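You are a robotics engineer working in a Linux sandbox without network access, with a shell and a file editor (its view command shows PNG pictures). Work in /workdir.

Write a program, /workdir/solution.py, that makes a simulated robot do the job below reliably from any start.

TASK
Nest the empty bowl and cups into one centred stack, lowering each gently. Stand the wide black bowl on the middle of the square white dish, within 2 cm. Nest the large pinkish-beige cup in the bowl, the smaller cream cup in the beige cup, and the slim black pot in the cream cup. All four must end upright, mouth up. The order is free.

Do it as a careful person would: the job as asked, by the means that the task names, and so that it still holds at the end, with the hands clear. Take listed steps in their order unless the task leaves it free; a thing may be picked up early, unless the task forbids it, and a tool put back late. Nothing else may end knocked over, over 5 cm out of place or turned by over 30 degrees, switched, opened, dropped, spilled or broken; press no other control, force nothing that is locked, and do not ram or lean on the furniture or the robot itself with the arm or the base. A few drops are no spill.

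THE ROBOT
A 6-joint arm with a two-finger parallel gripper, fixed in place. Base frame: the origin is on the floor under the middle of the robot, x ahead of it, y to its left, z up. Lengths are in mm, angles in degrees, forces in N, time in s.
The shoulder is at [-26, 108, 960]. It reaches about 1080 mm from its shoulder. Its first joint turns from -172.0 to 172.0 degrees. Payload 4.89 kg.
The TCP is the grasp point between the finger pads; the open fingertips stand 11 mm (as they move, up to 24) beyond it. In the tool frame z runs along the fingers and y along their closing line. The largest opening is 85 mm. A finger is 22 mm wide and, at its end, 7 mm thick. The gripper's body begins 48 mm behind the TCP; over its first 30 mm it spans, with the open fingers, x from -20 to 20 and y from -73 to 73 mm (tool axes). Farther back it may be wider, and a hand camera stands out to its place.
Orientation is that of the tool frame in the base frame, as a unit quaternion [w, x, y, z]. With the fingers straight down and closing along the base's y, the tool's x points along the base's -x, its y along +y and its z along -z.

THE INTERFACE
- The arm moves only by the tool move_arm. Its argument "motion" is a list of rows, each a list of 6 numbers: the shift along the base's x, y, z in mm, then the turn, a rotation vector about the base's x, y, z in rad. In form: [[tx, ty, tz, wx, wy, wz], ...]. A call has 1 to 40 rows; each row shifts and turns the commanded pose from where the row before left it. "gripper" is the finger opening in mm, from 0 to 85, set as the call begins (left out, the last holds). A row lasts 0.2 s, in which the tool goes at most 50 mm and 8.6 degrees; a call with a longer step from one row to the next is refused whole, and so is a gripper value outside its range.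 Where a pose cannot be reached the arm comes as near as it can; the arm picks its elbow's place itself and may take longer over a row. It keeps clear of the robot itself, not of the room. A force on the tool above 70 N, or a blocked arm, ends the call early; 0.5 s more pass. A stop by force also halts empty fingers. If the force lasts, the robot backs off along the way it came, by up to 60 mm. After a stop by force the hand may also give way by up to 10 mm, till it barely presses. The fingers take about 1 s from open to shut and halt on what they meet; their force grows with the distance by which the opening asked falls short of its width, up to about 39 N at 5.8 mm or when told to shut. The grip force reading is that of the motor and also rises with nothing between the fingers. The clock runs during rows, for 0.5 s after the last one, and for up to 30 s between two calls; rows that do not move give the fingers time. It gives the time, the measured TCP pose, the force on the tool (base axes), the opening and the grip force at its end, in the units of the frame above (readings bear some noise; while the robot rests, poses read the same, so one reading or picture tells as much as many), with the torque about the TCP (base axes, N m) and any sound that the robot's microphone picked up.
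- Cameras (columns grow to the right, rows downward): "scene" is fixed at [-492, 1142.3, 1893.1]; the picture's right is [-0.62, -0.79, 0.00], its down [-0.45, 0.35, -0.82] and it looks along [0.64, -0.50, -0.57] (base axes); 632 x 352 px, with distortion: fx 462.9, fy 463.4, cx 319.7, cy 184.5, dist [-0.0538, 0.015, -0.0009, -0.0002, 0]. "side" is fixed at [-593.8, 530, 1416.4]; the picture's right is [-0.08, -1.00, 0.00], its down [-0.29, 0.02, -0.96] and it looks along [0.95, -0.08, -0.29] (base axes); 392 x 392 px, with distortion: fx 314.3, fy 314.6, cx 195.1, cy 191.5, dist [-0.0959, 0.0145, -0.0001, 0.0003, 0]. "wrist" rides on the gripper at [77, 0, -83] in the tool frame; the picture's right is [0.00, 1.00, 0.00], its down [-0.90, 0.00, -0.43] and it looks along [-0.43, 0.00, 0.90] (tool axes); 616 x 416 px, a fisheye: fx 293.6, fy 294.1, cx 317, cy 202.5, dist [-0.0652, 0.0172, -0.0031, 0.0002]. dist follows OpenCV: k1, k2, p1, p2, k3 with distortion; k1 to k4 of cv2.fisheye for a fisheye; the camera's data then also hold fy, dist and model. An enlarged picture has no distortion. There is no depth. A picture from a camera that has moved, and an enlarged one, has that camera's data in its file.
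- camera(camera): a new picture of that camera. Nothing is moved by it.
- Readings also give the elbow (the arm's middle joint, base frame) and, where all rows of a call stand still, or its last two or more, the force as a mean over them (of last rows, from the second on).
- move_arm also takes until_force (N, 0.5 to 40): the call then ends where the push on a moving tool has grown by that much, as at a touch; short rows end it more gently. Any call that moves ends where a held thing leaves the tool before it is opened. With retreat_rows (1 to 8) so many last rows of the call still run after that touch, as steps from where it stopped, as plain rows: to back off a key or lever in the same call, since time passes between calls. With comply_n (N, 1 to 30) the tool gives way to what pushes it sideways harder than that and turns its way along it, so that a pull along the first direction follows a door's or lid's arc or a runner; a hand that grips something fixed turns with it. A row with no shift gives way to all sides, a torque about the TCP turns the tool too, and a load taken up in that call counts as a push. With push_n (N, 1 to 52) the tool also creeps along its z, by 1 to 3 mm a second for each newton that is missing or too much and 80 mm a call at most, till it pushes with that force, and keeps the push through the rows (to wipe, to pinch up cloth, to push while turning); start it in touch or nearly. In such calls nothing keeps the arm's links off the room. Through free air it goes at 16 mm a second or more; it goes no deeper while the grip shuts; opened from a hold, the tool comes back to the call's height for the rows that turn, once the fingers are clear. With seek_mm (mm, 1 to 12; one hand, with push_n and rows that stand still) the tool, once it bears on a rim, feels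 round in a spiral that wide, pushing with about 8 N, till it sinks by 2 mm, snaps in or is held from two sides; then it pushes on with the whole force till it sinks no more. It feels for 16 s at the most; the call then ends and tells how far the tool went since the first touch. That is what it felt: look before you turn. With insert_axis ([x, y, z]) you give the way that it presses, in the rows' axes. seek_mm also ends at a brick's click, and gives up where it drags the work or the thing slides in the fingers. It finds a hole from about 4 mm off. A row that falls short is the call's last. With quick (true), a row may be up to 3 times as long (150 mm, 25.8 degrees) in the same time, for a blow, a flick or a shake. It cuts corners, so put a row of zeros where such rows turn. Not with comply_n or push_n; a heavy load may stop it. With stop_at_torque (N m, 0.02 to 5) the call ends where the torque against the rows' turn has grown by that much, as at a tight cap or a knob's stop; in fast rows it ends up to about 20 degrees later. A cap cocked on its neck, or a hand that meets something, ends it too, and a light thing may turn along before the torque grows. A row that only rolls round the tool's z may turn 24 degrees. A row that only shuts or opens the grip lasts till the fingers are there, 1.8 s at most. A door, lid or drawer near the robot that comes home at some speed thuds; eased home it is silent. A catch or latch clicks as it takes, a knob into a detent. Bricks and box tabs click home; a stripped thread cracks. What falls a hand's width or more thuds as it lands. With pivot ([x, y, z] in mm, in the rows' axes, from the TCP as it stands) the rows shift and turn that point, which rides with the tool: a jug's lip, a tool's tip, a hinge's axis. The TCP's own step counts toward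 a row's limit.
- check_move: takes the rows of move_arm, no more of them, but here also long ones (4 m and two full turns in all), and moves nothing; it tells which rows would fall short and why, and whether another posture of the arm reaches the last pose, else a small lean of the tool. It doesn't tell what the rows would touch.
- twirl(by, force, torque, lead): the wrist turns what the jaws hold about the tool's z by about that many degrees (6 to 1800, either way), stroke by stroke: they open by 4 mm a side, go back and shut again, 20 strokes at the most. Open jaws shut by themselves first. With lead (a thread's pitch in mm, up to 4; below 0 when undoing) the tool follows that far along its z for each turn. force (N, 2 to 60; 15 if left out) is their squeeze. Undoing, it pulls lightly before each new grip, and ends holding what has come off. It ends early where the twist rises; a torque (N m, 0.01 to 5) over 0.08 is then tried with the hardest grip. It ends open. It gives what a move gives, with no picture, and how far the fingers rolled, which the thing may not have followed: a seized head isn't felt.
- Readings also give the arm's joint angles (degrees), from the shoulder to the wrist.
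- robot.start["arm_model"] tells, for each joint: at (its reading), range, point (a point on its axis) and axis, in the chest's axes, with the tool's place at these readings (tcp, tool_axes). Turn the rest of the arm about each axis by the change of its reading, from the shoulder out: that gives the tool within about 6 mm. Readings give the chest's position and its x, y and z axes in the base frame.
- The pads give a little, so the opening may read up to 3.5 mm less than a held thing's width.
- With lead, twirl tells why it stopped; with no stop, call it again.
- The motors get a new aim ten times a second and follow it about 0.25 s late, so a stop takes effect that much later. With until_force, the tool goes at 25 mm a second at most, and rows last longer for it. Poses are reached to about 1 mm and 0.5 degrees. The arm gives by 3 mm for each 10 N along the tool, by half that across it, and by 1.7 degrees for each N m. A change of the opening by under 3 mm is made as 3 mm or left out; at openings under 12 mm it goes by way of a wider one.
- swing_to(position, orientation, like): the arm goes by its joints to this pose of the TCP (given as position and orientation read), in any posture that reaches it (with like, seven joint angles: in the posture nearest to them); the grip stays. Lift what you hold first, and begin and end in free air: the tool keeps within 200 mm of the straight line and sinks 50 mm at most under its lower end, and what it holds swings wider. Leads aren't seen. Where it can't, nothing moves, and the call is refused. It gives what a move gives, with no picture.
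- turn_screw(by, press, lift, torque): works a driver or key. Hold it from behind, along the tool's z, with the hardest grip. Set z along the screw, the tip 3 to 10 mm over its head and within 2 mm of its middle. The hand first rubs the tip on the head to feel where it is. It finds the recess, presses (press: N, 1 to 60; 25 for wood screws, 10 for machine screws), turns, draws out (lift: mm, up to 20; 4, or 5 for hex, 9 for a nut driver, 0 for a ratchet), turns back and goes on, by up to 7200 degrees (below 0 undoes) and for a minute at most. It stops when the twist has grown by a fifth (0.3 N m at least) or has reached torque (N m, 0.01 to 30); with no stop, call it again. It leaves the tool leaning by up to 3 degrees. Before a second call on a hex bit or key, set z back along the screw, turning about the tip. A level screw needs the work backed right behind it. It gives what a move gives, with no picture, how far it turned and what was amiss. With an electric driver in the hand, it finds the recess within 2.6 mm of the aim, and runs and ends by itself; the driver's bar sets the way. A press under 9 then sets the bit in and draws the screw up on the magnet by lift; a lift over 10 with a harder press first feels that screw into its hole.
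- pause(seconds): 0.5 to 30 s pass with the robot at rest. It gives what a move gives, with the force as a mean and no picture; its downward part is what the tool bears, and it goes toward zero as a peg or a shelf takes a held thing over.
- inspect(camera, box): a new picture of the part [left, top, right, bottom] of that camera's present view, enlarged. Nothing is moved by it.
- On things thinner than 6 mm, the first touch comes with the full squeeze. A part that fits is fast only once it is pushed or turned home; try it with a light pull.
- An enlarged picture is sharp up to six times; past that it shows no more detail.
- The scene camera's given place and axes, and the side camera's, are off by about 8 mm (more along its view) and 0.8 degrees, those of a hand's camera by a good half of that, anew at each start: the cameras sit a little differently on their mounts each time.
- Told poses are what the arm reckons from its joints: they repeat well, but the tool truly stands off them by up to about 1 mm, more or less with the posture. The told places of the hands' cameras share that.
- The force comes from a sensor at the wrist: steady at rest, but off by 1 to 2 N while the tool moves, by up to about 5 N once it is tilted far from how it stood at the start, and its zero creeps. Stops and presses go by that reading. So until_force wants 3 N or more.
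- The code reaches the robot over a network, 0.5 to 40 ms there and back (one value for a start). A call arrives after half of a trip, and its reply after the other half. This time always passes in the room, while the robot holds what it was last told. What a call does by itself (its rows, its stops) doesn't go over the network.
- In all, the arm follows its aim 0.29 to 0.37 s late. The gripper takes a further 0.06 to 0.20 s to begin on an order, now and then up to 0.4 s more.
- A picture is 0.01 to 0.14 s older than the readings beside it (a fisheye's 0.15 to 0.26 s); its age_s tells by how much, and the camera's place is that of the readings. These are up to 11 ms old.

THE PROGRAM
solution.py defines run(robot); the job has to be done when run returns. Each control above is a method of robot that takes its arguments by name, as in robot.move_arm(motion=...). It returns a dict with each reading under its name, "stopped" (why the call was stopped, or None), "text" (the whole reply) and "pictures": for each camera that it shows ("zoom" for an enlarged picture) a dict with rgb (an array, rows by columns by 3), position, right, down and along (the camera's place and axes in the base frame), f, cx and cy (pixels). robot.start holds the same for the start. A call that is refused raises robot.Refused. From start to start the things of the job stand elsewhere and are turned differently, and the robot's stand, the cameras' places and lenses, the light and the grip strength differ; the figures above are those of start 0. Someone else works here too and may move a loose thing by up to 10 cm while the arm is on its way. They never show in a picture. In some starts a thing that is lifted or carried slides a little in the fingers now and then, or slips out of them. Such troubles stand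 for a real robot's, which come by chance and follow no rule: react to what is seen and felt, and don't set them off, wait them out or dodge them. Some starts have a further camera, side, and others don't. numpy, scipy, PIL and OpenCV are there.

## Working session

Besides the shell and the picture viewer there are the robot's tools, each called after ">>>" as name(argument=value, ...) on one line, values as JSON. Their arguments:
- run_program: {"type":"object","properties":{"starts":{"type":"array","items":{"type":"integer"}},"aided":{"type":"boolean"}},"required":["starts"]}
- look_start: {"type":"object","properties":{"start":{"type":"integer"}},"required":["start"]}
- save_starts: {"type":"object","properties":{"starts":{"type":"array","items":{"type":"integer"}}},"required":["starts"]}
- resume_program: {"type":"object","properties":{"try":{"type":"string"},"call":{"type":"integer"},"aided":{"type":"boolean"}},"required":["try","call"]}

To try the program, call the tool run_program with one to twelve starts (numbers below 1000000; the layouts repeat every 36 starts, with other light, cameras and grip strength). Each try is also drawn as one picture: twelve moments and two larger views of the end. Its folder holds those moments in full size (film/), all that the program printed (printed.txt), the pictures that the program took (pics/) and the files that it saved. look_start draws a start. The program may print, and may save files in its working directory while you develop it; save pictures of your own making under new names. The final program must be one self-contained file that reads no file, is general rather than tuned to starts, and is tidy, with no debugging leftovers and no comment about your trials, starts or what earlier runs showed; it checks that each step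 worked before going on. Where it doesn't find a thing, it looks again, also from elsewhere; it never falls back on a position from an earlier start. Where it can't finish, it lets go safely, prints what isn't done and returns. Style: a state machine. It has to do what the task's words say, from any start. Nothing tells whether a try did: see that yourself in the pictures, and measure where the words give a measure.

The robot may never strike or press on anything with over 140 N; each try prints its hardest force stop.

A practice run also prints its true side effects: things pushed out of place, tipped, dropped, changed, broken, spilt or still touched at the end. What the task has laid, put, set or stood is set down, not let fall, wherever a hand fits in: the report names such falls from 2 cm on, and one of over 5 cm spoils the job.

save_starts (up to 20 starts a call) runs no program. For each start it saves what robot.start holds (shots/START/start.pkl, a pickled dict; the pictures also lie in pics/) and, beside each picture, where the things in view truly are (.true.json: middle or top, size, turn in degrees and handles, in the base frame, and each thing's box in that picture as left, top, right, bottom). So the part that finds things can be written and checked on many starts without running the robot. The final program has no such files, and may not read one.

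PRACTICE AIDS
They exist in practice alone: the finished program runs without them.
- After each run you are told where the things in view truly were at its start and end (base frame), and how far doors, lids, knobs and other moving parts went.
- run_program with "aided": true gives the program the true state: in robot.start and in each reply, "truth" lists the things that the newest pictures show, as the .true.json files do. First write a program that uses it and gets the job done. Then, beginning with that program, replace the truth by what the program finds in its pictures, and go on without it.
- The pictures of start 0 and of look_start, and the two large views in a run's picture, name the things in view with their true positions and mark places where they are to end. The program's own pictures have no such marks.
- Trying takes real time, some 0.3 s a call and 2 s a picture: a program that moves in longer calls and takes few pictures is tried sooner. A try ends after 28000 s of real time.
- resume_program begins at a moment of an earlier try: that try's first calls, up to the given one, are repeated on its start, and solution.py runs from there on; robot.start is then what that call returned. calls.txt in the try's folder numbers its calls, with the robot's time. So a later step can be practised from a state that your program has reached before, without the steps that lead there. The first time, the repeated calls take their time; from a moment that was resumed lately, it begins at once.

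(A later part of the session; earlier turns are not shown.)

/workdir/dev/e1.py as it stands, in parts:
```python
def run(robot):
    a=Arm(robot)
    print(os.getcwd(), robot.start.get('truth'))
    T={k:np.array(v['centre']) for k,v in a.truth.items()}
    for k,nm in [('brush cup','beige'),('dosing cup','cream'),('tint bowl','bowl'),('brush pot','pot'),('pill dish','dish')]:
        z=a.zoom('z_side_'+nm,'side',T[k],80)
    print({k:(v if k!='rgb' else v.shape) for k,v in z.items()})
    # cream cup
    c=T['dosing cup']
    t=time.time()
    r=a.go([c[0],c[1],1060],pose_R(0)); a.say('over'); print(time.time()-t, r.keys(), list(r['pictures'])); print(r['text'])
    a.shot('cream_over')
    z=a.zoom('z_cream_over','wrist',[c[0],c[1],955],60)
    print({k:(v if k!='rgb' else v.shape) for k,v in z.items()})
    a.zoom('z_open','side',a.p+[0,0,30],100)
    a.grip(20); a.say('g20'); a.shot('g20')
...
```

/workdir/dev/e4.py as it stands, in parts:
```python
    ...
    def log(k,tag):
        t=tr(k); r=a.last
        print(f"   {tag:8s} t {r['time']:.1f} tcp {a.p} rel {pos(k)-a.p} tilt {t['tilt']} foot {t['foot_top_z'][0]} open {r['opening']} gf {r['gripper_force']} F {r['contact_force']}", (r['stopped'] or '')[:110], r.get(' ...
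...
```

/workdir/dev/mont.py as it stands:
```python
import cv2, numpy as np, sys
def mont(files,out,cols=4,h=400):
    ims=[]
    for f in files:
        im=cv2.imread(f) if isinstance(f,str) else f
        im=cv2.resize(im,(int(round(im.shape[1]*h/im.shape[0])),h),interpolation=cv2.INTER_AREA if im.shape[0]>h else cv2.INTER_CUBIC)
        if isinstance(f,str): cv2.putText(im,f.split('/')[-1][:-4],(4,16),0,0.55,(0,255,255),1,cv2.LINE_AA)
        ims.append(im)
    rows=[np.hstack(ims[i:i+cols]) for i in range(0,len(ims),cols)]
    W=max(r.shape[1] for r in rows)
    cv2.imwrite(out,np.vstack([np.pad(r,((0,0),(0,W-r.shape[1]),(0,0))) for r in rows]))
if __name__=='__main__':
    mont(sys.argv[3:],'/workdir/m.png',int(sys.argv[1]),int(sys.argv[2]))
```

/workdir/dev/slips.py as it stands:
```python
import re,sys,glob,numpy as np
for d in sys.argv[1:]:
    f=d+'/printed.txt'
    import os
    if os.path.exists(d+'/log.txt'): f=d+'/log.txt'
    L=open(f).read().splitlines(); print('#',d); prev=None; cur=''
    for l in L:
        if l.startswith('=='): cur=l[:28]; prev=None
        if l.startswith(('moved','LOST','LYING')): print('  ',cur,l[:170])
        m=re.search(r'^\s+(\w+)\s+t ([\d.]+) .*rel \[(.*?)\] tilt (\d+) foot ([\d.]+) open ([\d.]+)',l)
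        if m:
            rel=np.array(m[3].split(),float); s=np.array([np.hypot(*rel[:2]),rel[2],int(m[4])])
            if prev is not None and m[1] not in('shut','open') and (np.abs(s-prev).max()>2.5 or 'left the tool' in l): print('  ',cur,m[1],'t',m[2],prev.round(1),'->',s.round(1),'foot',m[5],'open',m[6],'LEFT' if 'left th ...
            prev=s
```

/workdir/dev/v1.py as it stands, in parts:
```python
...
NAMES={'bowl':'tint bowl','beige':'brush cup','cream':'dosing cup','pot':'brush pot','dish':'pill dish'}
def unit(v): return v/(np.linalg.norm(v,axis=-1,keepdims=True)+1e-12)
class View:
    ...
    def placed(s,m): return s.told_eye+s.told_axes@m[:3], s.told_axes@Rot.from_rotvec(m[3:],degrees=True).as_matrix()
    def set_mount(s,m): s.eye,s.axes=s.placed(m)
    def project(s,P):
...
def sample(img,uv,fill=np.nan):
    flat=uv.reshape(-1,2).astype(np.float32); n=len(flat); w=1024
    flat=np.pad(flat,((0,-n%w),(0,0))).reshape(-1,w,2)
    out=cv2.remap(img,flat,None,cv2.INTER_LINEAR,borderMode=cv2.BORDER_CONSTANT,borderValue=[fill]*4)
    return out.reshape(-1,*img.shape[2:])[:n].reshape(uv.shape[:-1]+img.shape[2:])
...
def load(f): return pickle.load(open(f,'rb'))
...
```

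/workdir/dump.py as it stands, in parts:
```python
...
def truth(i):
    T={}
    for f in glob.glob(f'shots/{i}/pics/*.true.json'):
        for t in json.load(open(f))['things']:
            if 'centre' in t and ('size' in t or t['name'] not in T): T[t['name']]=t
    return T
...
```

```bash
cd /workdir; cat > dev/v2.py <<'E'
import numpy as np, cv2, pickle, glob, time, sys, os
from scipy.optimize import least_squares
from scipy.spatial.transform import Rotation as Rot
from v1 import View, sample, unit, load, NAMES
np.set_printoptions(precision=2, suppress=True, linewidth=200)
ZP=float(os.environ.get('ZP',20))
def grain(v,grid):
    g=sample(np.log(v.rgb.mean(2)+8),v.project(grid)); ok=np.isfinite(g)&(np.linalg.norm(grid-v.eye,axis=-1)<1.6*(v.eye[2]-grid[0,0,2]))
    g=np.nan_to_num(g,nan=4.5)
    d=cv2.GaussianBlur(g,(0,0),.8)-cv2.GaussianBlur(g,(0,0),3)
    return np.clip(d,-.08,.08),ok
def calibrate(views,c,z0=880.,pitch=1.5,half=12):
    m=np.zeros(7)
    a=np.arange(-330,330,pitch); X,Y=np.meshgrid(c[0]+a,c[1]+a,indexing='ij')
    for reach in (16,3):
        grid=np.stack([X,Y,np.full_like(X,z0+m[6])],-1); G=[grain(v,grid) for v in views]; pairs=[]; far=half+reach
        for i in range(len(views)):
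            for j in range(i):
                A=[];B=[]
                for a in range(far,len(grid)-far,2*half):
                    for b in range(far,len(grid)-far,2*half):
                        t=G[i][0][a-half:a+half+1,b-half:b+half+1]
                        if not(G[i][1][a,b] and G[j][1][a,b]) or not .004<t.std()<.04: continue
                        s=cv2.matchTemplate(G[j][0][a-far:a+far+1,b-far:b+far+1],t,cv2.TM_CCOEFF_NORMED)
                        k,l=np.unravel_index(s.argmax(),s.shape)
                        if s[k,l]<.6 or min(k,l)==0 or max(k,l)==2*reach: continue
                        pk=lambda w:(w[0]-w[2])/(2*(w[0]-2*w[1]+w[2])-1e-9)
                        A.append(grid[a,b]); B.append(grid[a,b]+pitch*np.array([k-reach+pk(s[k-1:k+2,l]),l-reach+pk(s[k,l-1:l+2]),0]))
                if A: pairs.append([(v,(np.array(P)-v.eye)@v.axes) for v,P in((views[i],A),(views[j],B))])
        def miss(a,b,m):
            e,ax=a[0].placed(m[:6]); d=a[1]@ax.T; P=e+d*((z0+m[6]-e[2])/d[:,2:])
            e,ax=b[0].placed(m[:6]); return 300*(unit((P-e)@ax)-unit(b[1]))
        def res(m): return np.concatenate([miss(a,b,m).ravel() for a,b in pairs]+[m/np.array([10,10,10,1,1,1,ZP])])
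        m=least_squares(res,m,loss='soft_l1',f_scale=.5).x
        m=least_squares(res,m,loss='cauchy',f_scale=.4).x
        r=res(m)
        for v in views: v.set_mount(m[:6])
    calibrate.info=(len(r)//3,float(np.median(np.abs(r)).round(2)))
    return m
if __name__=='__main__':
    out={}
    for d in sorted(glob.glob('/workdir/runs/00[67]_start*')):
        D=[load(f) for f in sorted(glob.glob(d+'/cal*.pkl'))+sorted(glob.glob(d+'/sv*.pkl'))]
        c=np.array(D[0]['truth']['pill dish']['centre']); V=[View(x['pic']) for x in D]
        t=time.time(); print(d[-12:],end=''); m=calibrate(V,c); out[d]=m; print(m,calibrate.info,round(time.time()-t,1))
    pickle.dump(out,open('/workdir/dev/mounts.pkl','wb'))
E
cd dev; ZP=0.01 python3 v2.py;  python3 v2.py
```

```text
s/006_start0[-3.27 -0.95 -3.64 -0.46  0.23  0.07  0.  ] (1477, 0.1) 1.5
s/006_start1[-5.3   0.86 -6.77 -0.16 -0.06  0.25 -0.32] (2561, 0.13) 1.6
s/006_start2[ 4.54  2.29  2.06 -0.1  -0.41  0.32 -0.  ] (1937, 0.1) 1.5
s/006_start3[ 2.56 -3.61 -3.63 -0.31  0.12  0.01 -0.  ] (2372, 0.12) 1.5
s/006_start4[-0.69 -2.68  2.19 -0.38 -0.42 -0.05  0.  ] (1789, 0.1) 1.6
s/006_start5[ 9.18 -2.05 -5.12 -0.05 -0.21  0.14  0.  ] (2163, 0.17) 1.6
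/007_start12[ 2.    0.85 12.85  0.26  0.23 -0.14  0.  ] (1572, 0.08) 1.6
/007_start13[ 3.1   2.23 -4.38  0.37  0.2  -0.38  0.87] (1985, 0.13) 1.6
/007_start14[-0.6   0.42 -4.59  0.28  0.16  0.19 -0.  ] (2018, 0.17) 1.4
/007_start18[ 0.02  1.06 -1.59  0.3  -0.28  0.08  1.61] (1113, 0.12) 1.2
/007_start19[ 1.34 -0.56  5.77  0.02 -0.05 -0.82  0.  ] (1921, 0.1) 1.5
/007_start22[-0.17 -2.24  2.73  0.31  0.07  0.18 -0.  ] (2053, 0.15) 1.4
/007_start24[-0.26  1.55  1.1  -0.12  0.19 -0.44  0.86] (2109, 0.17) 1.4
/007_start27[ 1.96  0.48  4.32  0.22 -0.22 -0.3   0.47] (1869, 0.16) 1.6
/007_start32[ 4.35  5.65  1.34  0.29 -0.56 -0.45 -0.  ] (1540, 0.11) 1.2
/007_start35[-1.55  4.6  -3.34 -0.01  0.22 -0.04  0.  ] (1814, 0.17) 1.7
s/007_start7[ 1.56 -1.42  2.67  0.02 -0.08 -0.44 -0.  ] (2123, 0.14) 1.4
s/007_start9[ 2.42 -0.45 -1.46 -0.02  0.26 -0.44 -0.87] (2290, 0.11) 1.5
s/006_start0[-3.27 -0.92 -3.7  -0.46  0.23  0.07  0.06] (1476, 0.1) 1.3
s/006_start1[-5.3   0.85 -6.76 -0.17 -0.06  0.25 -0.34] (2564, 0.13) 1.6
s/006_start2[ 4.54  2.11  2.43 -0.1  -0.41  0.32 -0.4 ] (1936, 0.1) 1.4
s/006_start3[ 2.56 -3.72 -3.47 -0.32  0.12  0.01 -0.19] (2367, 0.12) 1.4
s/006_start4[-0.68 -2.48  1.83 -0.37 -0.42 -0.05  0.43] (1789, 0.09) 1.5
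s/006_start5[ 9.18 -1.99 -5.21 -0.04 -0.21  0.14  0.11] (2162, 0.17) 1.5
/007_start12[ 2.01  0.87 12.76  0.26  0.23 -0.14  0.09] (1570, 0.08) 1.5
/007_start13[ 3.1   2.23 -4.38  0.37  0.2  -0.38  0.87] (1985, 0.13) 1.5
/007_start14[-0.61  0.17 -4.25  0.27  0.16  0.19 -0.39] (2010, 0.17) 1.3
/007_start18[ 0.02  1.06 -1.59  0.3  -0.28  0.08  1.62] (1113, 0.12) 1.2
/007_start19[ 1.34 -0.54  5.75  0.02 -0.05 -0.82  0.03] (1920, 0.1) 1.4
/007_start22[-0.17 -2.29  2.81  0.31  0.07  0.18 -0.09] (2053, 0.15) 1.4
/007_start24[-0.26  1.55  1.09 -0.12  0.19 -0.44  0.87] (2109, 0.17) 1.5
/007_start27[ 1.96  0.48  4.32  0.22 -0.22 -0.3   0.48] (1869, 0.16) 1.4
/007_start32[ 4.36  5.58  1.48  0.29 -0.56 -0.45 -0.17] (1544, 0.11) 1.2
/007_start35[-1.55  4.72 -3.63 -0.01  0.22 -0.04  0.32] (1812, 0.17) 1.6
s/007_start7[ 1.57 -1.58  2.92  0.01 -0.09 -0.44 -0.29] (2124, 0.14) 1.4
s/007_start9[ 2.42 -0.46 -1.45 -0.02  0.26 -0.44 -0.87] (2290, 0.11) 1.5
```

```bash
cd /workdir; cat > dev/t2.py <<'E'
import sys; sys.path.insert(0,'/workdir/dev')
from v2 import *
M=pickle.load(open('/workdir/dev/mounts.pkl','rb'))
SH={'bowl':(52,44,60),'beige':(36,31,95),'cream':(28,24.5,75),'pot':(22,19.5,100)}
rows=[]
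for d in sys.argv[2:]:
    d='/workdir/runs/'+d; row=[]
    for k in SH:
        x=load(glob.glob(f'{d}/{sys.argv[1]}_{k}*.pkl')[0]); v=View(x['pic'],M[d][:6]); t=x['truth'][NAMES[k]]
        c=np.array(t['centre']); z0,z1=t['foot_top_z']; a=np.linspace(0,2*np.pi,24,endpoint=False)
        ring=lambda r,z:np.c_[c[0]+r*np.cos(a),c[1]+r*np.sin(a),np.full(len(a),z)]
        U=v.project(np.r_[ring(SH[k][0],z1),ring(SH[k][1],z0)]); lo=U.min(0); hi=U.max(0); mid=(lo+hi)/2; h=(hi-lo).max()/2+8
        s=340/(2*h); A=np.array([[s,0,170-s*mid[0]],[0,s,170-s*mid[1]]])
        im=cv2.warpAffine(x['pic']['rgb'][...,::-1],A,(340,340),flags=cv2.INTER_CUBIC)
        for u in U@A[:,:2].T+A[:,2]: cv2.circle(im,(int(round(u[0])),int(round(u[1]))),1,(0,0,255),-1)
        row.append(im)
    rows.append(np.hstack(row))
cv2.imwrite('/workdir/m.png',np.vstack(rows))
E
python3 dev/t2.py pre 006_start0 007_start12 007_start24
```

```text
(no output)
```

View /workdir/m.png

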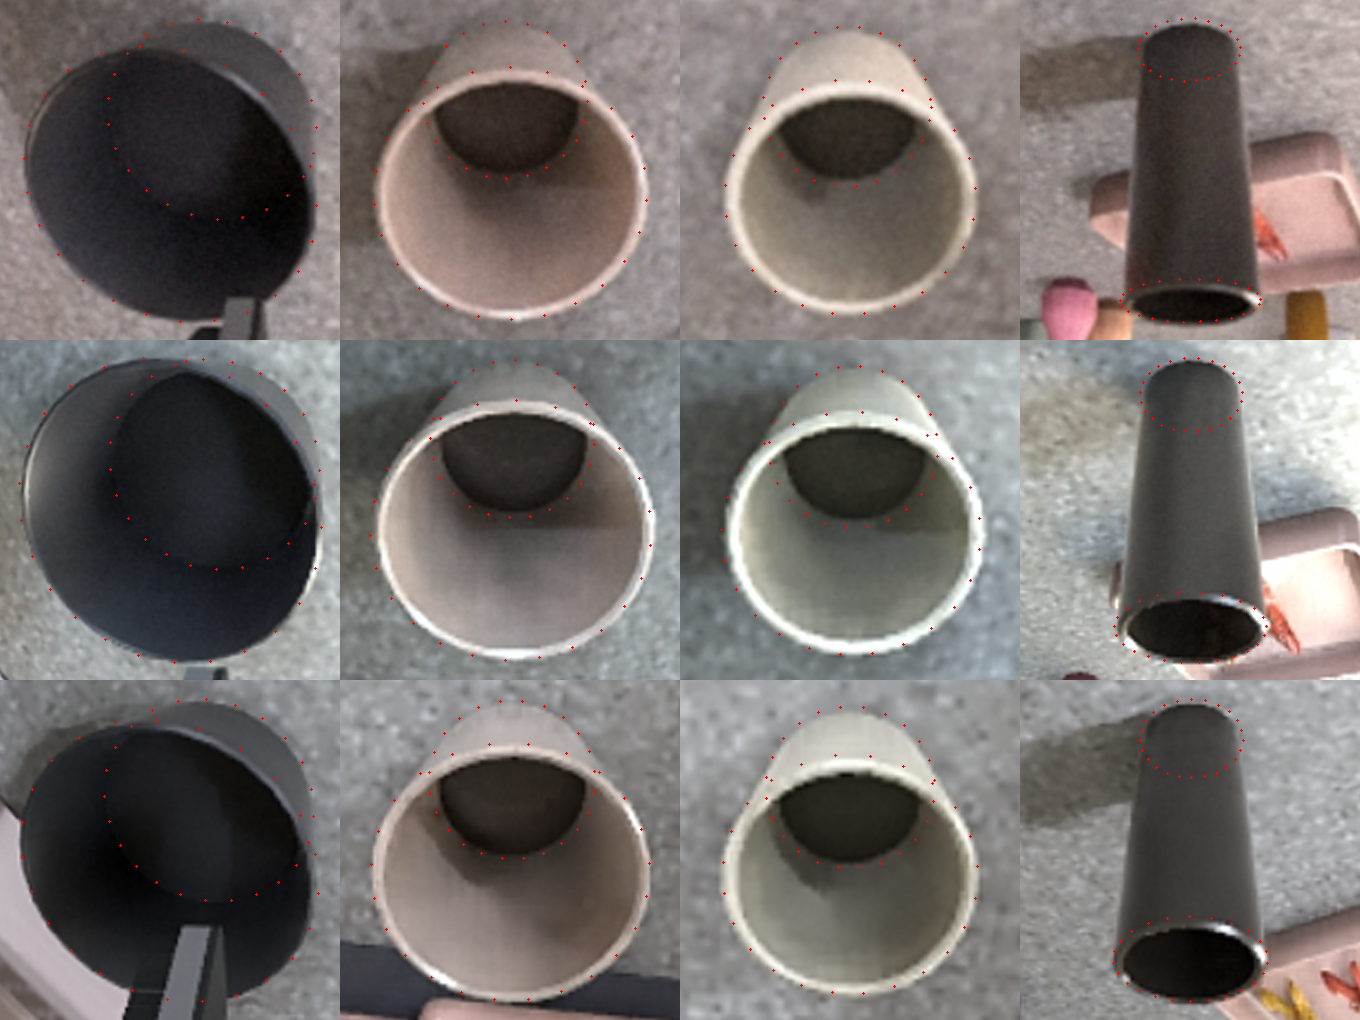

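```bash
cd /workdir; d=runs/007_start12; e=runs/006_start0; python3 dev/mont.py 4 250 $d/hov_bowl0_0.png $d/hov_beige0_0.png $d/hov_cream0_0.png $d/hov_pot0_0.png $d/near_bowl0_0.png $d/near_beige0_0.png $d/near_cream0_0.png $d/near_pot0_0.png $d/above_bowl0_0.png $d/above_beige0_0.png $d/above_cream0_0.png $d/above_pot0_0.png $d/done_bowl0_0.png $d/done_beige0_0.png $d/done_cream0_0.png $d/done_pot0_0.png; grep -v "^   up" $d/log.txt | cut -c1-190
```

```text
== bowl -> dish 0 {'name': 'tint bowl', 'centre': [506.0, 605.0, 910.0], 'size': [104.0, 99.0, 60.0], 'yaw': 61.0, 'tilt': 0, 'foot_top_z': [880.0, 940.0]}
moved [506. 605. 910.] [446. 657. 910.] 27.7
   grasp [402.63 682.48 940.83] 59.564953862415976 0 1 [55.9, 39.5, 0.0, 60.7, 100.4, 97.0, -4.1]
   at       t 35.4 tcp [402.5 682.7 940.6] rel [ 43.5 -25.7 -30.6] tilt 0 foot 880.0 open 30.4 gf 0.2 F [-0.1, 0.6, 0.7]  
   shut     t 37.1 tcp [402.5 682.6 940.7] rel [ 40.5 -25.6 -30.7] tilt 0 foot 880.0 open 2.9 gf 33.8 F [-0.2, 0.1, 1.0]  
   lift     t 39.2 tcp [402.2 682.8 960.4] rel [ 40.8 -24.8 -30.4] tilt 1 foot 898.0 open 2.9 gf 33.9 F [-0.7, 0.7, -1.6]  
   near     t 48.6 tcp [ 427.5  520.2 1057. ] rel [ 36.5 -31.2 -31. ] tilt 1 foot 995.0 open 2.9 gf 34.1 F [-0.6, 0.6, -1.0]  
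   above    t 50.9 tcp [ 376.   459.4 1058.2] rel [ 37.  -31.4 -31.2] tilt 1 foot 997.0 open 2.9 gf 33.9 F [0.2, 1.2, -1.0]  
   low      t 56.1 tcp [376.4 459.3 953.3] rel [ 36.6 -31.3 -31.3] tilt 1 foot 891.0 open 2.9 gf 34.1 F [-0.9, 0.5, -0.4]  
   down     t 58.3 tcp [376.4 459.2 945.1] rel [ 36.6 -31.2 -30.1] tilt 0 foot 884.0 open 2.9 gf 33.5 F [-0.5, -0.3, -0.2] stopped in row 9: the force on the tool changed by as much as was a
   open     t 60.0 tcp [376.4 459.2 945.3] rel [ 36.6 -31.2 -31.3] tilt 0 foot 884.0 open 25.0 gf 0.1 F [-0.8, -0.3, 0.6]  
   done {'name': 'tint bowl', 'centre': [413.0, 428.0, 914.0], 'size': [104.0, 99.0, 60.0], 'yaw': 50.0, 'tilt': 0, 'foot_top_z': [884.0, 944.0]} off [0. 0.]
== pot -> [np.float64(413.0), np.float64(618.0), 880] 0 {'name': 'brush pot', 'centre': [449.0, 942.0, 930.0], 'size': [44.0, 42.0, 100.0], 'yaw': -69.0, 'tilt': 0, 'foot_top_z': [880.0, 980
   grasp [447.25 937.76 958.55] 67.56176496204388 35 0 [58.4, 56.8, 0.0, 39.0, 130.4, 84.7, -7.5]
   at       t 73.0 tcp [447.1 938.1 959.3] rel [  1.9   3.9 -29.3] tilt 0 foot 880.0 open 65.6 gf 0.1 F [-1.5, 1.5, -0.1]  
   shut     t 74.9 tcp [447.  938.2 959.1] rel [  2.    3.8 -29.1] tilt 0 foot 880.0 open 41.9 gf 37.9 F [-1.1, 1.7, -0.5]  
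   lift     t 76.8 tcp [447.3 938.2 978.2] rel [  1.7   3.8 -29.2] tilt 0 foot 899.0 open 41.9 gf 37.6 F [-1.0, 1.9, -1.6]  
   near     t 86.8 tcp [ 451.2  683.3 1074.3] rel [  1.8   3.7 -28.3] tilt 0 foot 995.0 open 41.9 gf 37.8 F [-0.9, 1.8, -0.7]  
   above    t 89.2 tcp [ 410.9  614.6 1074.7] rel [  2.1   3.4 -28.7] tilt 0 foot 995.0 open 41.9 gf 37.6 F [-0.9, 1.7, -1.5]  
   low      t 94.5 tcp [411.  615.2 966.7] rel [  2.    3.8 -28.7] tilt 0 foot 888.0 open 41.9 gf 37.8 F [-0.6, 1.2, -1.1]  
   down     t 96.7 tcp [410.8 614.4 958.9] rel [  2.2   3.6 -28.9] tilt 0 foot 880.0 open 41.9 gf 37.9 F [-1.4, 2.3, -0.2] stopped in row 8: the force on the tool changed by as much as was a
   open     t 98.5 tcp [410.8 614.4 958.9] rel [  2.2   3.6 -28.9] tilt 0 foot 880.0 open 60.2 gf 0.1 F [-1.2, 2.0, -0.6]  
   done {'name': 'brush pot', 'centre': [413.0, 618.0, 930.0], 'size': [44.0, 42.0, 100.0], 'yaw': -76.0, 'tilt': 0, 'foot_top_z': [880.0, 980.0]} off [0. 0.]
== beige -> bowl 0 {'name': 'brush cup', 'centre': [502.0, 280.0, 928.0], 'size': [72.0, 68.0, 95.0], 'yaw': 96.0, 'tilt': 0, 'foot_top_z': [880.0, 975.0]}
   grasp [502.   280.   963.03] 32.353610967611225 0 0 [17.7, 5.5, 0.0, 105.5, 110.9, 90.3, -14.7]
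   at       t 111.0 tcp [502.1 280.1 963.2] rel [ -0.1  -0.1 -35.2] tilt 0 foot 880.0 open 85.1 gf 0.1 F [-1.0, 0.1, 0.8]  
   shut     t 112.9 tcp [502.1 280.1 963.4] rel [ -0.1  -0.1 -35.4] tilt 0 foot 880.0 open 70.1 gf 37.7 F [-1.2, -0.1, 1.1]  
   lift     t 114.8 tcp [502.2 280.4 983.3] rel [ -0.2  -0.4 -36.3] tilt 0 foot 899.0 open 70.1 gf 38.1 F [-0.2, 0.7, -1.3]  
   near     t 124.7 tcp [ 463.1  490.6 1079. ] rel [ -0.1   0.4 -36. ] tilt 0 foot 995.0 open 70.1 gf 38.6 F [-0.3, 0.5, -1.3]  
   above    t 127.0 tcp [ 413.8  427.8 1079. ] rel [  0.2   0.2 -36. ] tilt 0 foot 995.0 open 70.1 gf 37.9 F [-0.6, 0.9, -1.7]  
   low      t 131.9 tcp [411.7 427.5 981.3] rel [  0.3  -0.5 -35.3] tilt 0 foot 898.0 open 70.1 gf 38.7 F [-0.1, 0.8, -0.7]  
   down     t 134.2 tcp [412.3 427.3 972.7] rel [ -0.3  -0.3 -35.7] tilt 0 foot 889.0 open 70.1 gf 37.8 F [-1.0, 0.1, -1.1] stopped in row 9: the force on the tool changed by as much as was 
   open     t 135.9 tcp [412.3 427.3 972.7] rel [ -0.3  -0.3 -35.7] tilt 0 foot 889.0 open 85.1 gf 0.2 F [-0.8, 0.0, 0.4]  
   done {'name': 'brush cup', 'centre': [412.0, 427.0, 937.0], 'size': [72.0, 68.0, 95.0], 'yaw': 115.0, 'tilt': 0, 'foot_top_z': [889.0, 984.0]} off [-1. -1.]
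== cream -> beige 0 {'name': 'dosing cup', 'centre': [412.0, 247.0, 918.0], 'size': [56.0, 53.0, 75.0], 'yaw': -81.0, 'tilt': 0, 'foot_top_z': [880.0, 955.0]}
   grasp [412.   247.   963.88] 35.05751353583262 0 0 [16.8, -7.9, 0.0, 118.4, 110.6, 89.9, -18.0]
   at       t 146.7 tcp [411.8 246.8 963.9] rel [  0.2   0.2 -45.9] tilt 0 foot 880.0 open 9.9 gf 0.1 F [-0.5, 0.2, -0.3]  
   shut     t 148.4 tcp [411.7 246.8 963. ] rel [  0.3   0.2 -45. ] tilt 0 foot 880.0 open 25.9 gf 0.0 F [-0.7, 0.3, 0.9]  
   lift     t 150.4 tcp [411.4 246.9 984.4] rel [  0.6   0.1 -45.4] tilt 0 foot 901.0 open 25.9 gf 0.1 F [-0.5, 0.7, -0.5]  
   near     t 160.7 tcp [ 461.9  488.5 1078.6] rel [  0.1   0.5 -45.6] tilt 0 foot 995.0 open 25.9 gf 0.0 F [-0.5, 0.1, 0.1]  
   above    t 163.0 tcp [ 412.1  426.5 1078.1] rel [ -0.1   0.5 -45.1] tilt 0 foot 995.0 open 25.9 gf 0.2 F [-0.4, 0.8, -0.5]  
   low      t 167.7 tcp [412.4 427.  985.6] rel [ -0.4   0.  -45.6] tilt 0 foot 902.0 open 25.9 gf 0.1 F [-0.5, 0.6, -0.6]  
   down     t 170.0 tcp [412.3 427.1 977.3] rel [ -0.3  -0.1 -45.3] tilt 0 foot 894.0 open 25.9 gf 0.1 F [-0.7, 1.2, 1.1] stopped in row 9: the force on the tool changed by as much as was as
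   open     t 171.9 tcp [412.2 426.9 977.3] rel [ -0.2   0.1 -45.3] tilt 0 foot 894.0 open 10.2 gf 0.0 F [-0.3, 1.0, -1.0]  
   done {'name': 'dosing cup', 'centre': [412.0, 427.0, 932.0], 'size': [56.0, 53.0, 75.0], 'yaw': -66.0, 'tilt': 0, 'foot_top_z': [894.0, 969.0]} off [0. 0.]
== pot -> cream 0 {'name': 'brush pot', 'centre': [413.0, 618.0, 930.0], 'size': [44.0, 42.0, 100.0], 'yaw': -76.0, 'tilt': 0, 'foot_top_z': [880.0, 980.0]}
   grasp [413.   618.   988.88] 60.26510402528382 0 0 [49.4, 29.8, 0.0, 69.0, 99.0, 90.1, -11.3]
   at       t 182.3 tcp [413.5 618.1 988.6] rel [ -0.5  -0.1 -58.6] tilt 0 foot 880.0 open 66.6 gf 0.0 F [-0.2, 1.5, 0.3]  
   shut     t 184.4 tcp [413.5 618.2 988.8] rel [ -0.5  -0.2 -58.8] tilt 0 foot 880.0 open 42.9 gf 38.9 F [-0.4, 1.2, 0.6]  
   lift     t 186.5 tcp [ 413.6  618.2 1008.3] rel [ -0.6  -0.2 -58.3] tilt 0 foot 900.0 open 42.9 gf 37.9 F [-0.2, 0.9, -1.7]  
   near     t 195.5 tcp [ 463.7  488.9 1102.6] rel [ -0.7   0.1 -58.6] tilt 1 foot 994.0 open 42.9 gf 38.5 F [-0.8, 1.8, -1.0]  
   above    t 197.9 tcp [ 412.7  427.  1103.5] rel [ -0.7   0.  -58.5] tilt 0 foot 995.0 open 42.9 gf 38.1 F [-0.9, 1.4, -1.8]  
   low      t 202.4 tcp [ 412.9  427.1 1015.4] rel [  0.1  -0.1 -58.4] tilt 0 foot 907.0 open 42.9 gf 37.8 F [0.2, 1.0, -0.4]  
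   down     t 204.6 tcp [ 412.8  427.5 1007.7] rel [ -0.8  -0.5 -58.7] tilt 1 foot 899.0 open 42.9 gf 37.4 F [-1.7, 1.2, 0.4] stopped in row 8: the force on the tool changed by as much as wa
   open     t 206.3 tcp [ 412.8  427.5 1007.7] rel [ -0.8   0.5 -58.7] tilt 0 foot 899.0 open 60.2 gf 0.0 F [-1.6, 1.3, -0.5]  
   done {'name': 'brush pot', 'centre': [412.0, 428.0, 949.0], 'size': [44.0, 42.0, 100.0], 'yaw': -87.0, 'tilt': 0, 'foot_top_z': [899.0, 999.0]} off [0. 1.]
```

View /workdir/m.png

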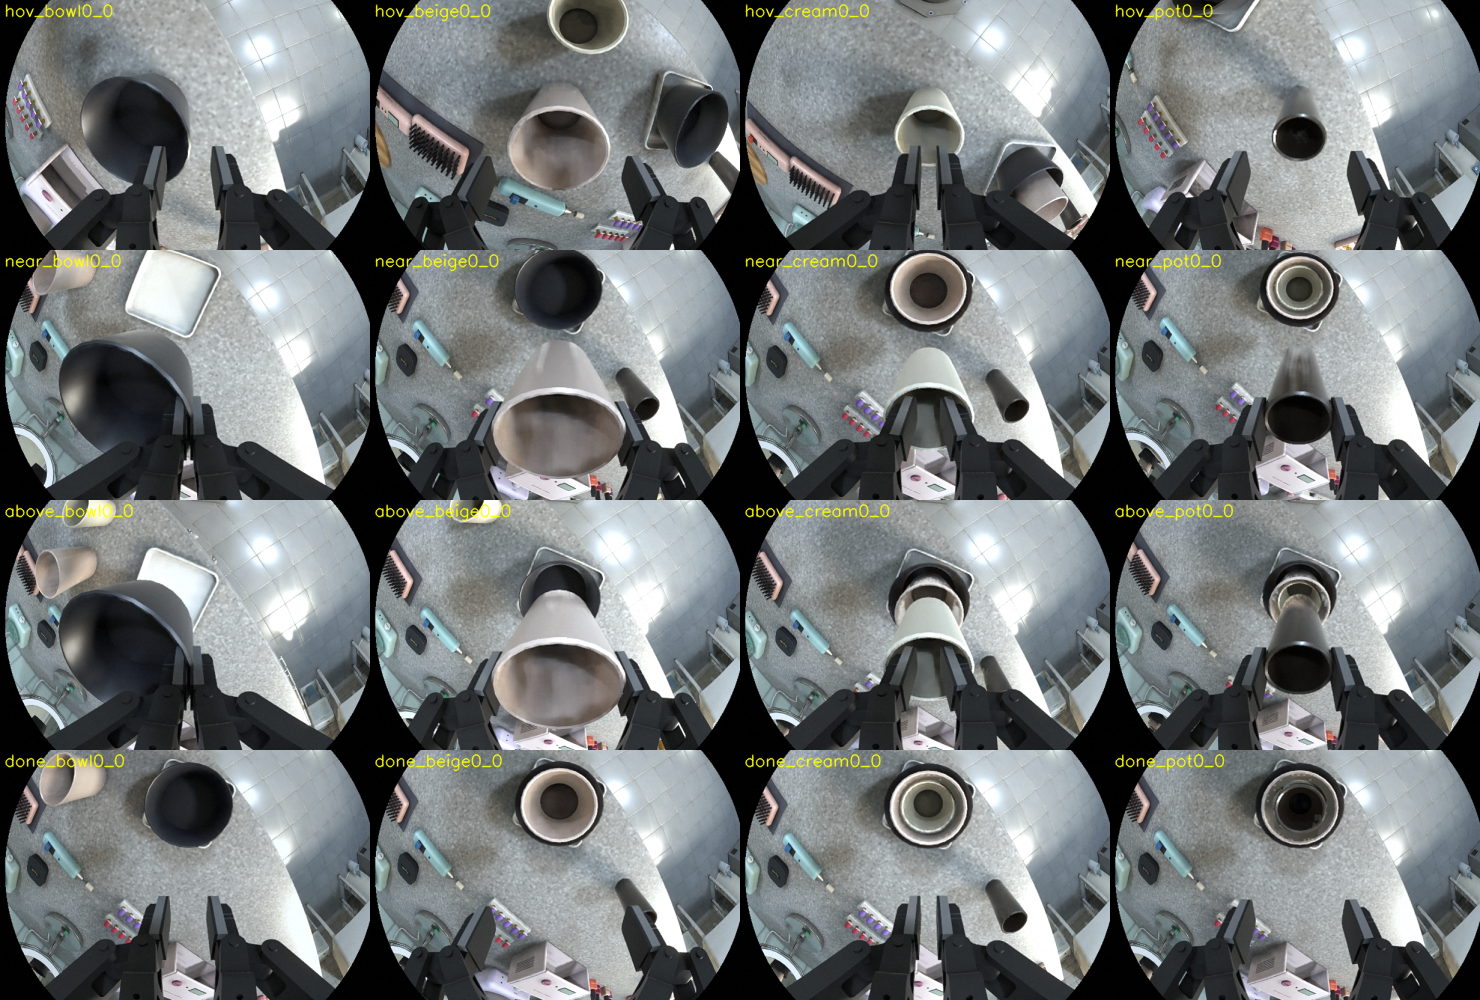

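```bash
cd /workdir; python3 - <<'E'
import pickle, numpy as np
np.set_printoptions(precision=1, suppress=True, linewidth=200)
for i in range(0,36,3):
    s=pickle.load(open(f'shots/{i}/start.pkl','rb'))
    print(i,s['position'],s['orientation'],s['joint angles'],s['chest position'],s['arm_model']['point'][:2])
print(s['arm_model'])
E
python3 dev/slips.py runs/00[67]_* 2>&1 | cut -c1-220 | head -60
```

```text
0 [301.8, 365.8, 1243.8] [0.001, 0.0, 1.0, 0.0] [38.8, -8.1, 0.0, 82.6, 74.5, 90.1, 38.8] [0.1, 0.0, 960.0] [[60.0, 0.0, 0.0], [-26.5, 107.5, 0.0]]
3 [173.0, 501.9, 1193.8] [0.0, 0.0, 1.0, 0.0] [62.2, 1.1, 0.0, 81.4, 82.5, 90.0, 62.2] [-0.2, -0.1, 960.1] [[60.0, 0.0, 0.0], [-62.1, 64.4, 0.0]]
6 [387.5, 28.3, 1288.7] [0.001, 0.0, 1.0, 0.0] [-19.1, -20.9, 0.0, 84.7, 63.8, 90.0, -19.1] [-0.0, 0.1, 960.0] [[60.0, 0.0, 0.0], [105.2, 130.4, 0.0]]
9 [423.7, 128.6, 1291.8] [-0.001, 0.0, 1.0, 0.0] [-0.9, -13.0, 0.0, 78.9, 65.8, 90.0, -0.9] [0.2, -0.2, 959.8] [[60.0, 0.0, 0.0], [62.2, 138.0, 0.0]]
12 [168.2, 443.3, 1242.0] [0.0, 0.0, 1.0, 0.0] [59.2, -5.7, 0.0, 80.8, 75.1, 90.0, 59.2] [-0.0, 0.1, 959.9] [[60.0, 0.0, 0.0], [-58.6, 70.6, 0.0]]
15 [186.3, 340.4, 1292.5] [0.001, 0.0, 1.0, 0.001] [48.0, -16.1, 0.0, 81.1, 65.1, 90.0, 48.0] [0.1, -0.1, 960.0] [[60.0, 0.0, 0.0], [-42.6, 92.3, 0.0]]
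18 [358.5, -375.9, 1275.8] [-0.001, -0.003, 1.0, 0.0] [-67.7, -1.0, 0.0, 71.2, 70.1, 90.1, -68.0] [0.1, 0.2, 960.0] [[60.0, 0.0, 0.0], [187.7, 52.4, 0.0]]
21 [543.1, 135.4, 1208.5] [0.001, -0.001, 1.0, 0.001] [0.1, -0.5, 0.0, 80.9, 80.5, 89.9, 0.0] [0.1, 0.1, 960.1] [[60.0, 0.0, 0.0], [59.7, 138.0, 0.0]]
24 [265.5, 283.0, 1283.2] [0.0, 0.0, 1.0, 0.001] [31.5, -18.4, 0.0, 84.0, 65.6, 90.0, 31.5] [0.1, 0.1, 960.2] [[60.0, 0.0, 0.0], [-12.0, 117.7, 0.0]]
27 [303.3, 410.8, 1231.9] [0.0, 0.0, 1.0, 0.0] [43.1, -3.2, 0.0, 80.0, 76.8, 90.0, 43.1] [-0.1, -0.1, 960.0] [[60.0, 0.0, 0.0], [-34.2, 100.8, 0.0]]
30 [360.7, 142.2, 1283.3] [0.0, 0.0, 1.0, 0.0] [1.6, -20.6, 0.0, 85.3, 64.7, 90.0, 1.7] [-0.1, 0.0, 959.9] [[60.0, 0.0, 0.0], [56.1, 137.9, 0.0]]
33 [509.5, 117.8, 1199.6] [0.001, 0.0, 1.0, 0.001] [-2.1, -5.8, 0.0, 87.2, 81.5, 89.9, -2.1] [-0.1, 0.1, 960.1] [[60.0, 0.0, 0.0], [65.1, 137.9, 0.0]]
{'at': [-2.1, -5.82, 0.0, 87.21, 81.5, 89.93, -2.09], 'range': [[-170.0, 170.0], [-95.0, 112.0], [0.0, 0.0], [2.0, 164.0], [-66.0, 273.0], [-170.0, 170.0], [-175.0, 175.0]], 'point': [[60.0, 0.0, 0.0], [65.1, 137.9, 0.0], [65.1, 137.9, 0.0], [17.2, 8.6, 422.8], [404.5, -5.6, 481.5], [409.2, 121.3, 481.5], [509.3, 117.7, 381.6]], 'axis': [[0.0, 0.0, 1.0], [0.0367, 0.9993, 0.0], [0.0, 0.0, 0.0], [0.0367, 0.9993, 0.0], [-0.0367, -0.9993, 0.0], [-0.9993, 0.0367, -0.0018], [0.0019, 0.0011, -1.0]], 'slides': [False, False, False, False, False, False, False], 'tcp': [509.6, 117.9, 239.6], 'tool_axes': [[-1.0, 0.0002, -0.0019], [0.0002, 1.0, 0.0011], [0.0019, 0.0011, -1.0]]}
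# runs/006_start0
# runs/006_start1
   == bowl -> dish 0 {'name': ' moved [427. 646. 910.] [457. 553. 910.] 27.8
   == bowl -> dish 0 {'name': ' up t 41.0 [ 47.4 -31.3   1. ] -> [   8.5 -146.9    0. ] foot 880.0 open 0.0 LEFT
   == bowl -> dish 0 {'name': ' LOST {'name': 'tint bowl', 'centre': [422.0, 576.0, 910.0], 'size': [104.0, 99.0, 60.0], 'yaw': -101.0, 'tilt': 0, 'foot_top_z': [880.0, 940.0]}
   == pot -> [np.float64(581.0) lift t 86.5 [  3.  -30.1   0. ] -> [  2.6 -45.2   1. ] foot 884.0 open 43.2 
   == beige -> bowl 0 {'name':  up t 119.8 [  0.2 -35.7   1. ] -> [   3.1 -134.8    0. ] foot 880.0 open 35.2 LEFT
   == beige -> bowl 0 {'name':  LOST {'name': 'brush cup', 'centre': [435.0, 166.0, 928.0], 'size': [72.0, 68.0, 95.0], 'yaw': -124.0, 'tilt': 0, 'foot_top_z': [880.0, 975.0]}
# runs/006_start2
   == cream -> beige 0 {'name': moved [466. 177. 918.] [497. 118. 918.] 130.6
# runs/006_start3
# runs/006_start4
# runs/006_start5
   == pot -> [np.float64(619.0) lift t 67.7 [  4.  -28.7   0. ] -> [  0.6 -42.7   0. ] foot 886.0 open 41.2 
   == pot -> [np.float64(619.0) above t 75.3 [  0.7 -43.4   0. ] -> [  0.2 -40.8   1. ] foot 995.0 open 41.2 
   == pot -> cream 0 {'name': ' lift t 163.3 [  0.2 -59.3   0. ] -> [  0.6 -79.5   0. ] foot 880.0 open 23.8 LEFT
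   == pot -> cream 0 {'name': ' up t 165.3 [  0.6 -79.5   0. ] -> [   0.5 -194.9    0. ] foot 880.0 open 0.0 
   == pot -> cream 0 {'name': ' LOST {'name': 'brush pot', 'centre': [619.0, 496.0, 930.0], 'size': [44.0, 42.0, 100.0], 'yaw': -139.0, 'tilt': 0, 'foot_top_z': [880.0, 980.0]}
   == pot -> cream 1 {'name': ' above t 183.8 [  0.4 -59.3   1. ] -> [  0.2 -54.5   0. ] foot 999.0 open 41.2 
# runs/007_start12
   == bowl -> dish 0 {'name': ' moved [506. 605. 910.] [446. 657. 910.] 27.7
# runs/007_start13
# runs/007_start14
   == bowl -> dish 0 {'name': ' near t 50.1 [ 47.9 -31.9   1. ] -> [ 48.4 -35.4   2. ] foot 992.0 open 2.9 
# runs/007_start18
   == beige -> bowl 0 {'name':  near t 119.2 [  0.9 -36.7   1. ] -> [  0.6 -30.5   1. ] foot 1001.0 open 67.5 
# runs/007_start19
# runs/007_start22
# runs/007_start24
   == beige -> bowl 0 {'name':  up t 111.0 [  0.3 -35.7   0. ] -> [  2.3 -74.2   0. ] foot 880.0 open 52.4 LEFT
   == beige -> bowl 0 {'name':  LOST {'name': 'brush cup', 'centre': [628.0, 68.0, 928.0], 'size': [72.0, 68.0, 95.0], 'yaw': -102.0, 'tilt': 0, 'foot_top_z': [880.0, 975.0]}
# runs/007_start27
# runs/007_start32
# runs/007_start35
# runs/007_start7
   == bowl -> dish 0 {'name': ' moved [447. 579. 910.] [465. 518. 910.] 30.2
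# runs/007_start9
```

```bash
cd /workdir; ls runs/007_start7/pics | head -8; cat runs/007_start7/pics/*001*json | head -c 700; echo; cat > dev/see.py <<'E'
from collections import namedtuple

import cv2
import numpy as np
from scipy.optimize import least_squares
from scipy.spatial.transform import Rotation

COUNTER = 880.0
UP = np.array([0.0, 0.0, 1.0])
WALL = 2.5
Thing = namedtuple("Thing", "name top base height floor dark")
DISH = Thing("white dish", 55.0, 50.0, 14.0, 4.0, False)
BOWL = Thing("black bowl", 52.0, 44.0, 60.0, 5.0, True)
BEIGE = Thing("beige cup", 36.0, 31.0, 95.0, 5.0, False)
CREAM = Thing("cream cup", 28.0, 24.5, 75.0, 5.0, False)
POT = Thing("black pot", 22.0, 19.5, 100.0, 5.0, True)
STACK = (DISH, BOWL, BEIGE, CREAM, POT)


def unit(v):
    return v / (np.linalg.norm(v, axis=-1, keepdims=True) + 1e-12)


def fingertip(opening):
    return float(np.interp(opening, [0, 20, 44, 60, 72, 85], [24, 23.8, 21.7, 18.7, 15.5, 11]))


def sample(image, pixels):
    flat = pixels.reshape(-1, 2).astype(np.float32)
    rows = np.pad(flat, ((0, -len(flat) % 1024), (0, 0))).reshape(-1, 1024, 2)
    values = cv2.remap(image, rows, None, cv2.INTER_LINEAR)
    return values.reshape(-1, *image.shape[2:])[:len(flat)].reshape(pixels.shape[:-1] + image.shape[2:])

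OFF=-0.5
G0=12.
class View:
    def __init__(self, picture, tcp, tool, opening, mount):
        self.picture = picture
        self.rgb = np.asarray(picture["rgb"], np.float32)
        axes = np.array([picture["right"], picture["down"], picture["along"]], float).T
        self.told_axes = Rotation.from_matrix(axes).as_matrix()
        self.told_eye = np.array(picture["position"], float)
        self.tcp, self.tool, self.opening = tcp, tool, opening
        self.fields = {}
        self.set_mount(mount)

    def placed(self, mount):
        turn = Rotation.from_rotvec(mount[3:6], degrees=True).as_matrix()
        return self.told_eye + self.told_axes @ mount[:3], self.told_axes @ turn

    def set_mount(self, mount):
        self.eye, self.axes = self.placed(mount)
        self.clear = self.clear_mask()

    def project(self, points):
        pic = self.picture
        x, y, z = np.moveaxis(((points - self.eye) @ self.axes).astype(np.float32), -1, 0)
        off_axis = np.hypot(x, y) + 1e-6
        angle = np.minimum(np.arctan2(off_axis, z), 1.5)
        scale = angle * np.polyval(np.float32([*pic["dist"][3::-1], 1.0]), angle * angle) / off_axis
        return np.stack([pic["f"] * x * scale + pic["cx"] + OFF, pic["fy"] * y * scale + pic["cy"] + OFF], -1)

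    def clear_mask(self):
        pic = self.picture
        mask = np.zeros(self.rgb.shape[:2], np.uint8)
        cv2.circle(mask, (round(pic["cx"]), round(pic["cy"])), round(pic["f"] * 1.02), 1, -1)
        tip, gap = fingertip(self.opening), self.opening / 2
        parts = (((-12, 12), (gap - .5, gap + 8), (tip - 8, tip + .5)),
                 ((-12, 12), (gap - .5, gap + 15.5), (tip - 40, tip - 6)),
                 ((-18, 18), (gap - .5, gap + 28), (tip - 58, tip - 38)),
                 ((-20, 20), (0, 70), (-80, tip - 58)))
        for side in (1, -1):
            for part in parts:
                box = np.stack(np.meshgrid(*(np.linspace(*span, 5) for span in part)), -1).reshape(-1, 3)
                pixels = self.project(self.tcp + (box * [1, side, 1]) @ self.tool.T)
                cv2.fillConvexPoly(mask, cv2.convexHull(np.round(pixels).astype(np.int32)), 0)
        return cv2.erode(mask, np.ones((5, 5), np.uint8), borderValue=0).astype(np.float32)

    def edges(self, spread):
        if spread not in self.fields:
            mix = np.float32([[.33, .33, .33], [1.5, -1.5, 0], [.6, .6, -1.2]])
            image = cv2.GaussianBlur(self.rgb @ mix.T, (0, 0), .7)
            gx, gy = (cv2.Sobel(image, -1, *order, scale=1 / 8) for order in ((1, 0), (0, 1)))
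            xx, yy, xy = (gx * gx).sum(2), (gy * gy).sum(2), (gx * gy).sum(2)
            size = np.sqrt(xx + yy) + 1e-6
            field = np.dstack([yy - xx, -2 * xy]) / (size * (size + G0))[..., None]
            self.fields[spread] = cv2.GaussianBlur(field, (0, 0), spread)
        return self.fields[spread]


def ring(radius, height, angles):
    return np.stack([radius * np.cos(angles), radius * np.sin(angles), np.full_like(angles, height)], -1)


def vessel_outline(thing, eyes, n):
    """Curves of a vessel, in its own frame, as seen from each of the eyes: (points, visible) pairs."""
    bearing = np.arctan2(eyes[:, 1:2], eyes[:, 0:1])
    slope = (thing.top - thing.base) / thing.height
    limb = np.arccos(np.clip((thing.base + slope * eyes[:, 2:]) / (np.hypot(eyes[:, :1], eyes[:, 1:2]) + 1e-6), -1, 1))
    around = bearing + np.linspace(-np.pi, np.pi, 4 * n + 1)
    outside = limb > 0.3
    curves = [(ring(thing.top - .3, thing.height - .5, around), 1.0),
              (ring(thing.base, 0.5, bearing + limb * np.linspace(-1, 1, 2 * n + 1)), outside)]
    up = np.linspace(0, 1, n + 1)[:, None]
    for side in (1, -1):
        angle = bearing + side * limb
        curves.append((ring(thing.base, 0, angle) * (1 - up) + ring(thing.top, thing.height, angle) * up, outside))
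    if not thing.dark:
        curves.append((ring(thing.top - WALL, thing.height - .5, around), 1.0))
        floor = ring(thing.base - WALL, thing.floor, around)
        eye = eyes[:, None]
        mouth = floor + (eye - floor) * (thing.height - thing.floor) / np.maximum(eye[..., 2:] - thing.floor, 1)
        curves.append((floor, (np.hypot(mouth[..., 0], mouth[..., 1]) < thing.top - WALL - 1)[:, 1:]))
    return curves


def dish_outline(thing, eyes, n):
    curves = []
    run = np.linspace(-1, 1, n + 1)
    for half in (thing.top - .3, thing.top - 3):
        for k in range(4):
            x, y = np.cos(k * np.pi / 2), np.sin(k * np.pi / 2)
            side = np.c_[half * x - 44 * run * y, half * y + 44 * run * x, np.full(n + 1, thing.height - .5)]
            curves.append((side[None], 1.0))
    return curves


def agreement(view, thing, feet, turns, spread, n=8):
    """Summed edge support, the length seen and the whole length of the outline for each pose, in pixels."""
    eyes = ((view.eye - feet)[:, None] @ turns)[:, 0]
    support, seen, whole = np.zeros((3, len(feet)))
    for points, visible in (dish_outline if thing is DISH else vessel_outline)(thing, eyes, n):
        pixels = view.project(feet[:, None] + points @ turns.transpose(0, 2, 1))
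        middle = (pixels[:, 1:] + pixels[:, :-1]) / 2
        dx, dy = np.moveaxis(np.diff(pixels, axis=1), -1, 0)
        length = np.hypot(dx, dy) + 1e-6
        field = sample(view.edges(spread), pixels[:,1:])
        d=np.gradient(pixels,axis=1)[:,1:]; dx,dy=np.moveaxis(unit(d),-1,0)
        weight = length * visible * sample(view.clear, pixels[:,1:])
        support += (weight * (field[..., 0] * (dx * dx - dy * dy) + field[..., 1] * 2 * dx * dy)).sum(1)
        seen += weight.sum(1)
        whole += (length * visible).sum(1)
    return support, seen, whole
E
cat > dev/data.py <<'E'
import sys,glob,pickle,os; sys.path.insert(0,'/workdir/dev')
import numpy as np, cv2
import see
from see import *
np.set_printoptions(precision=2, suppress=True, linewidth=200)
TN={DISH:'pill dish',BOWL:'tint bowl',BEIGE:'brush cup',CREAM:'dosing cup',POT:'brush pot'}
KEY={DISH:'dish',BOWL:'bowl',BEIGE:'beige',CREAM:'cream',POT:'pot'}
M=pickle.load(open('/workdir/dev/mounts.pkl','rb')); RUNS=sorted(M)
def lv(f):
    x=pickle.load(open(f,'rb')); v=View(x['pic'],x['p'],x['R'],x['opening'],M[os.path.dirname(f)]); v.truth=x['truth']; v.file=f; return v
def foot(v,th):
    t=v.truth[TN[th]]; return np.array([*t['centre'][:2],t['foot_top_z'][0]]),t['yaw']
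def Rz(a): return Rotation.from_euler('z',np.reshape(a,(-1,1)),degrees=True).as_matrix()
E
cat > dev/t3.py <<'E'
from data import *
d=RUNS[6]; ims=[]
for n in ['sv1','hov_bowl0_0','hov_cream0_0','near_bowl0_0','near_beige0_0','near_pot0_0']:
    v=lv(f'{d}/{n}.pkl'); im=v.rgb[...,::-1].astype(np.uint8).copy()
    cs,_=cv2.findContours(v.clear.astype(np.uint8),cv2.RETR_LIST,cv2.CHAIN_APPROX_NONE); cv2.drawContours(im,cs,-1,(0,255,0),1); ims.append(im)
cv2.imwrite('/workdir/m.png',np.vstack([np.hstack(ims[:2]),np.hstack(ims[2:4]),np.hstack(ims[4:])]))
E
cd dev; python3 t3.py
```

```text
000_scene.json
000_scene.png
000_side.json
000_side.png
000_wrist.json
000_wrist.png
003_wrist.json
003_wrist.png
cat: 'runs/007_start7/pics/*001*json': No such file or directory
```

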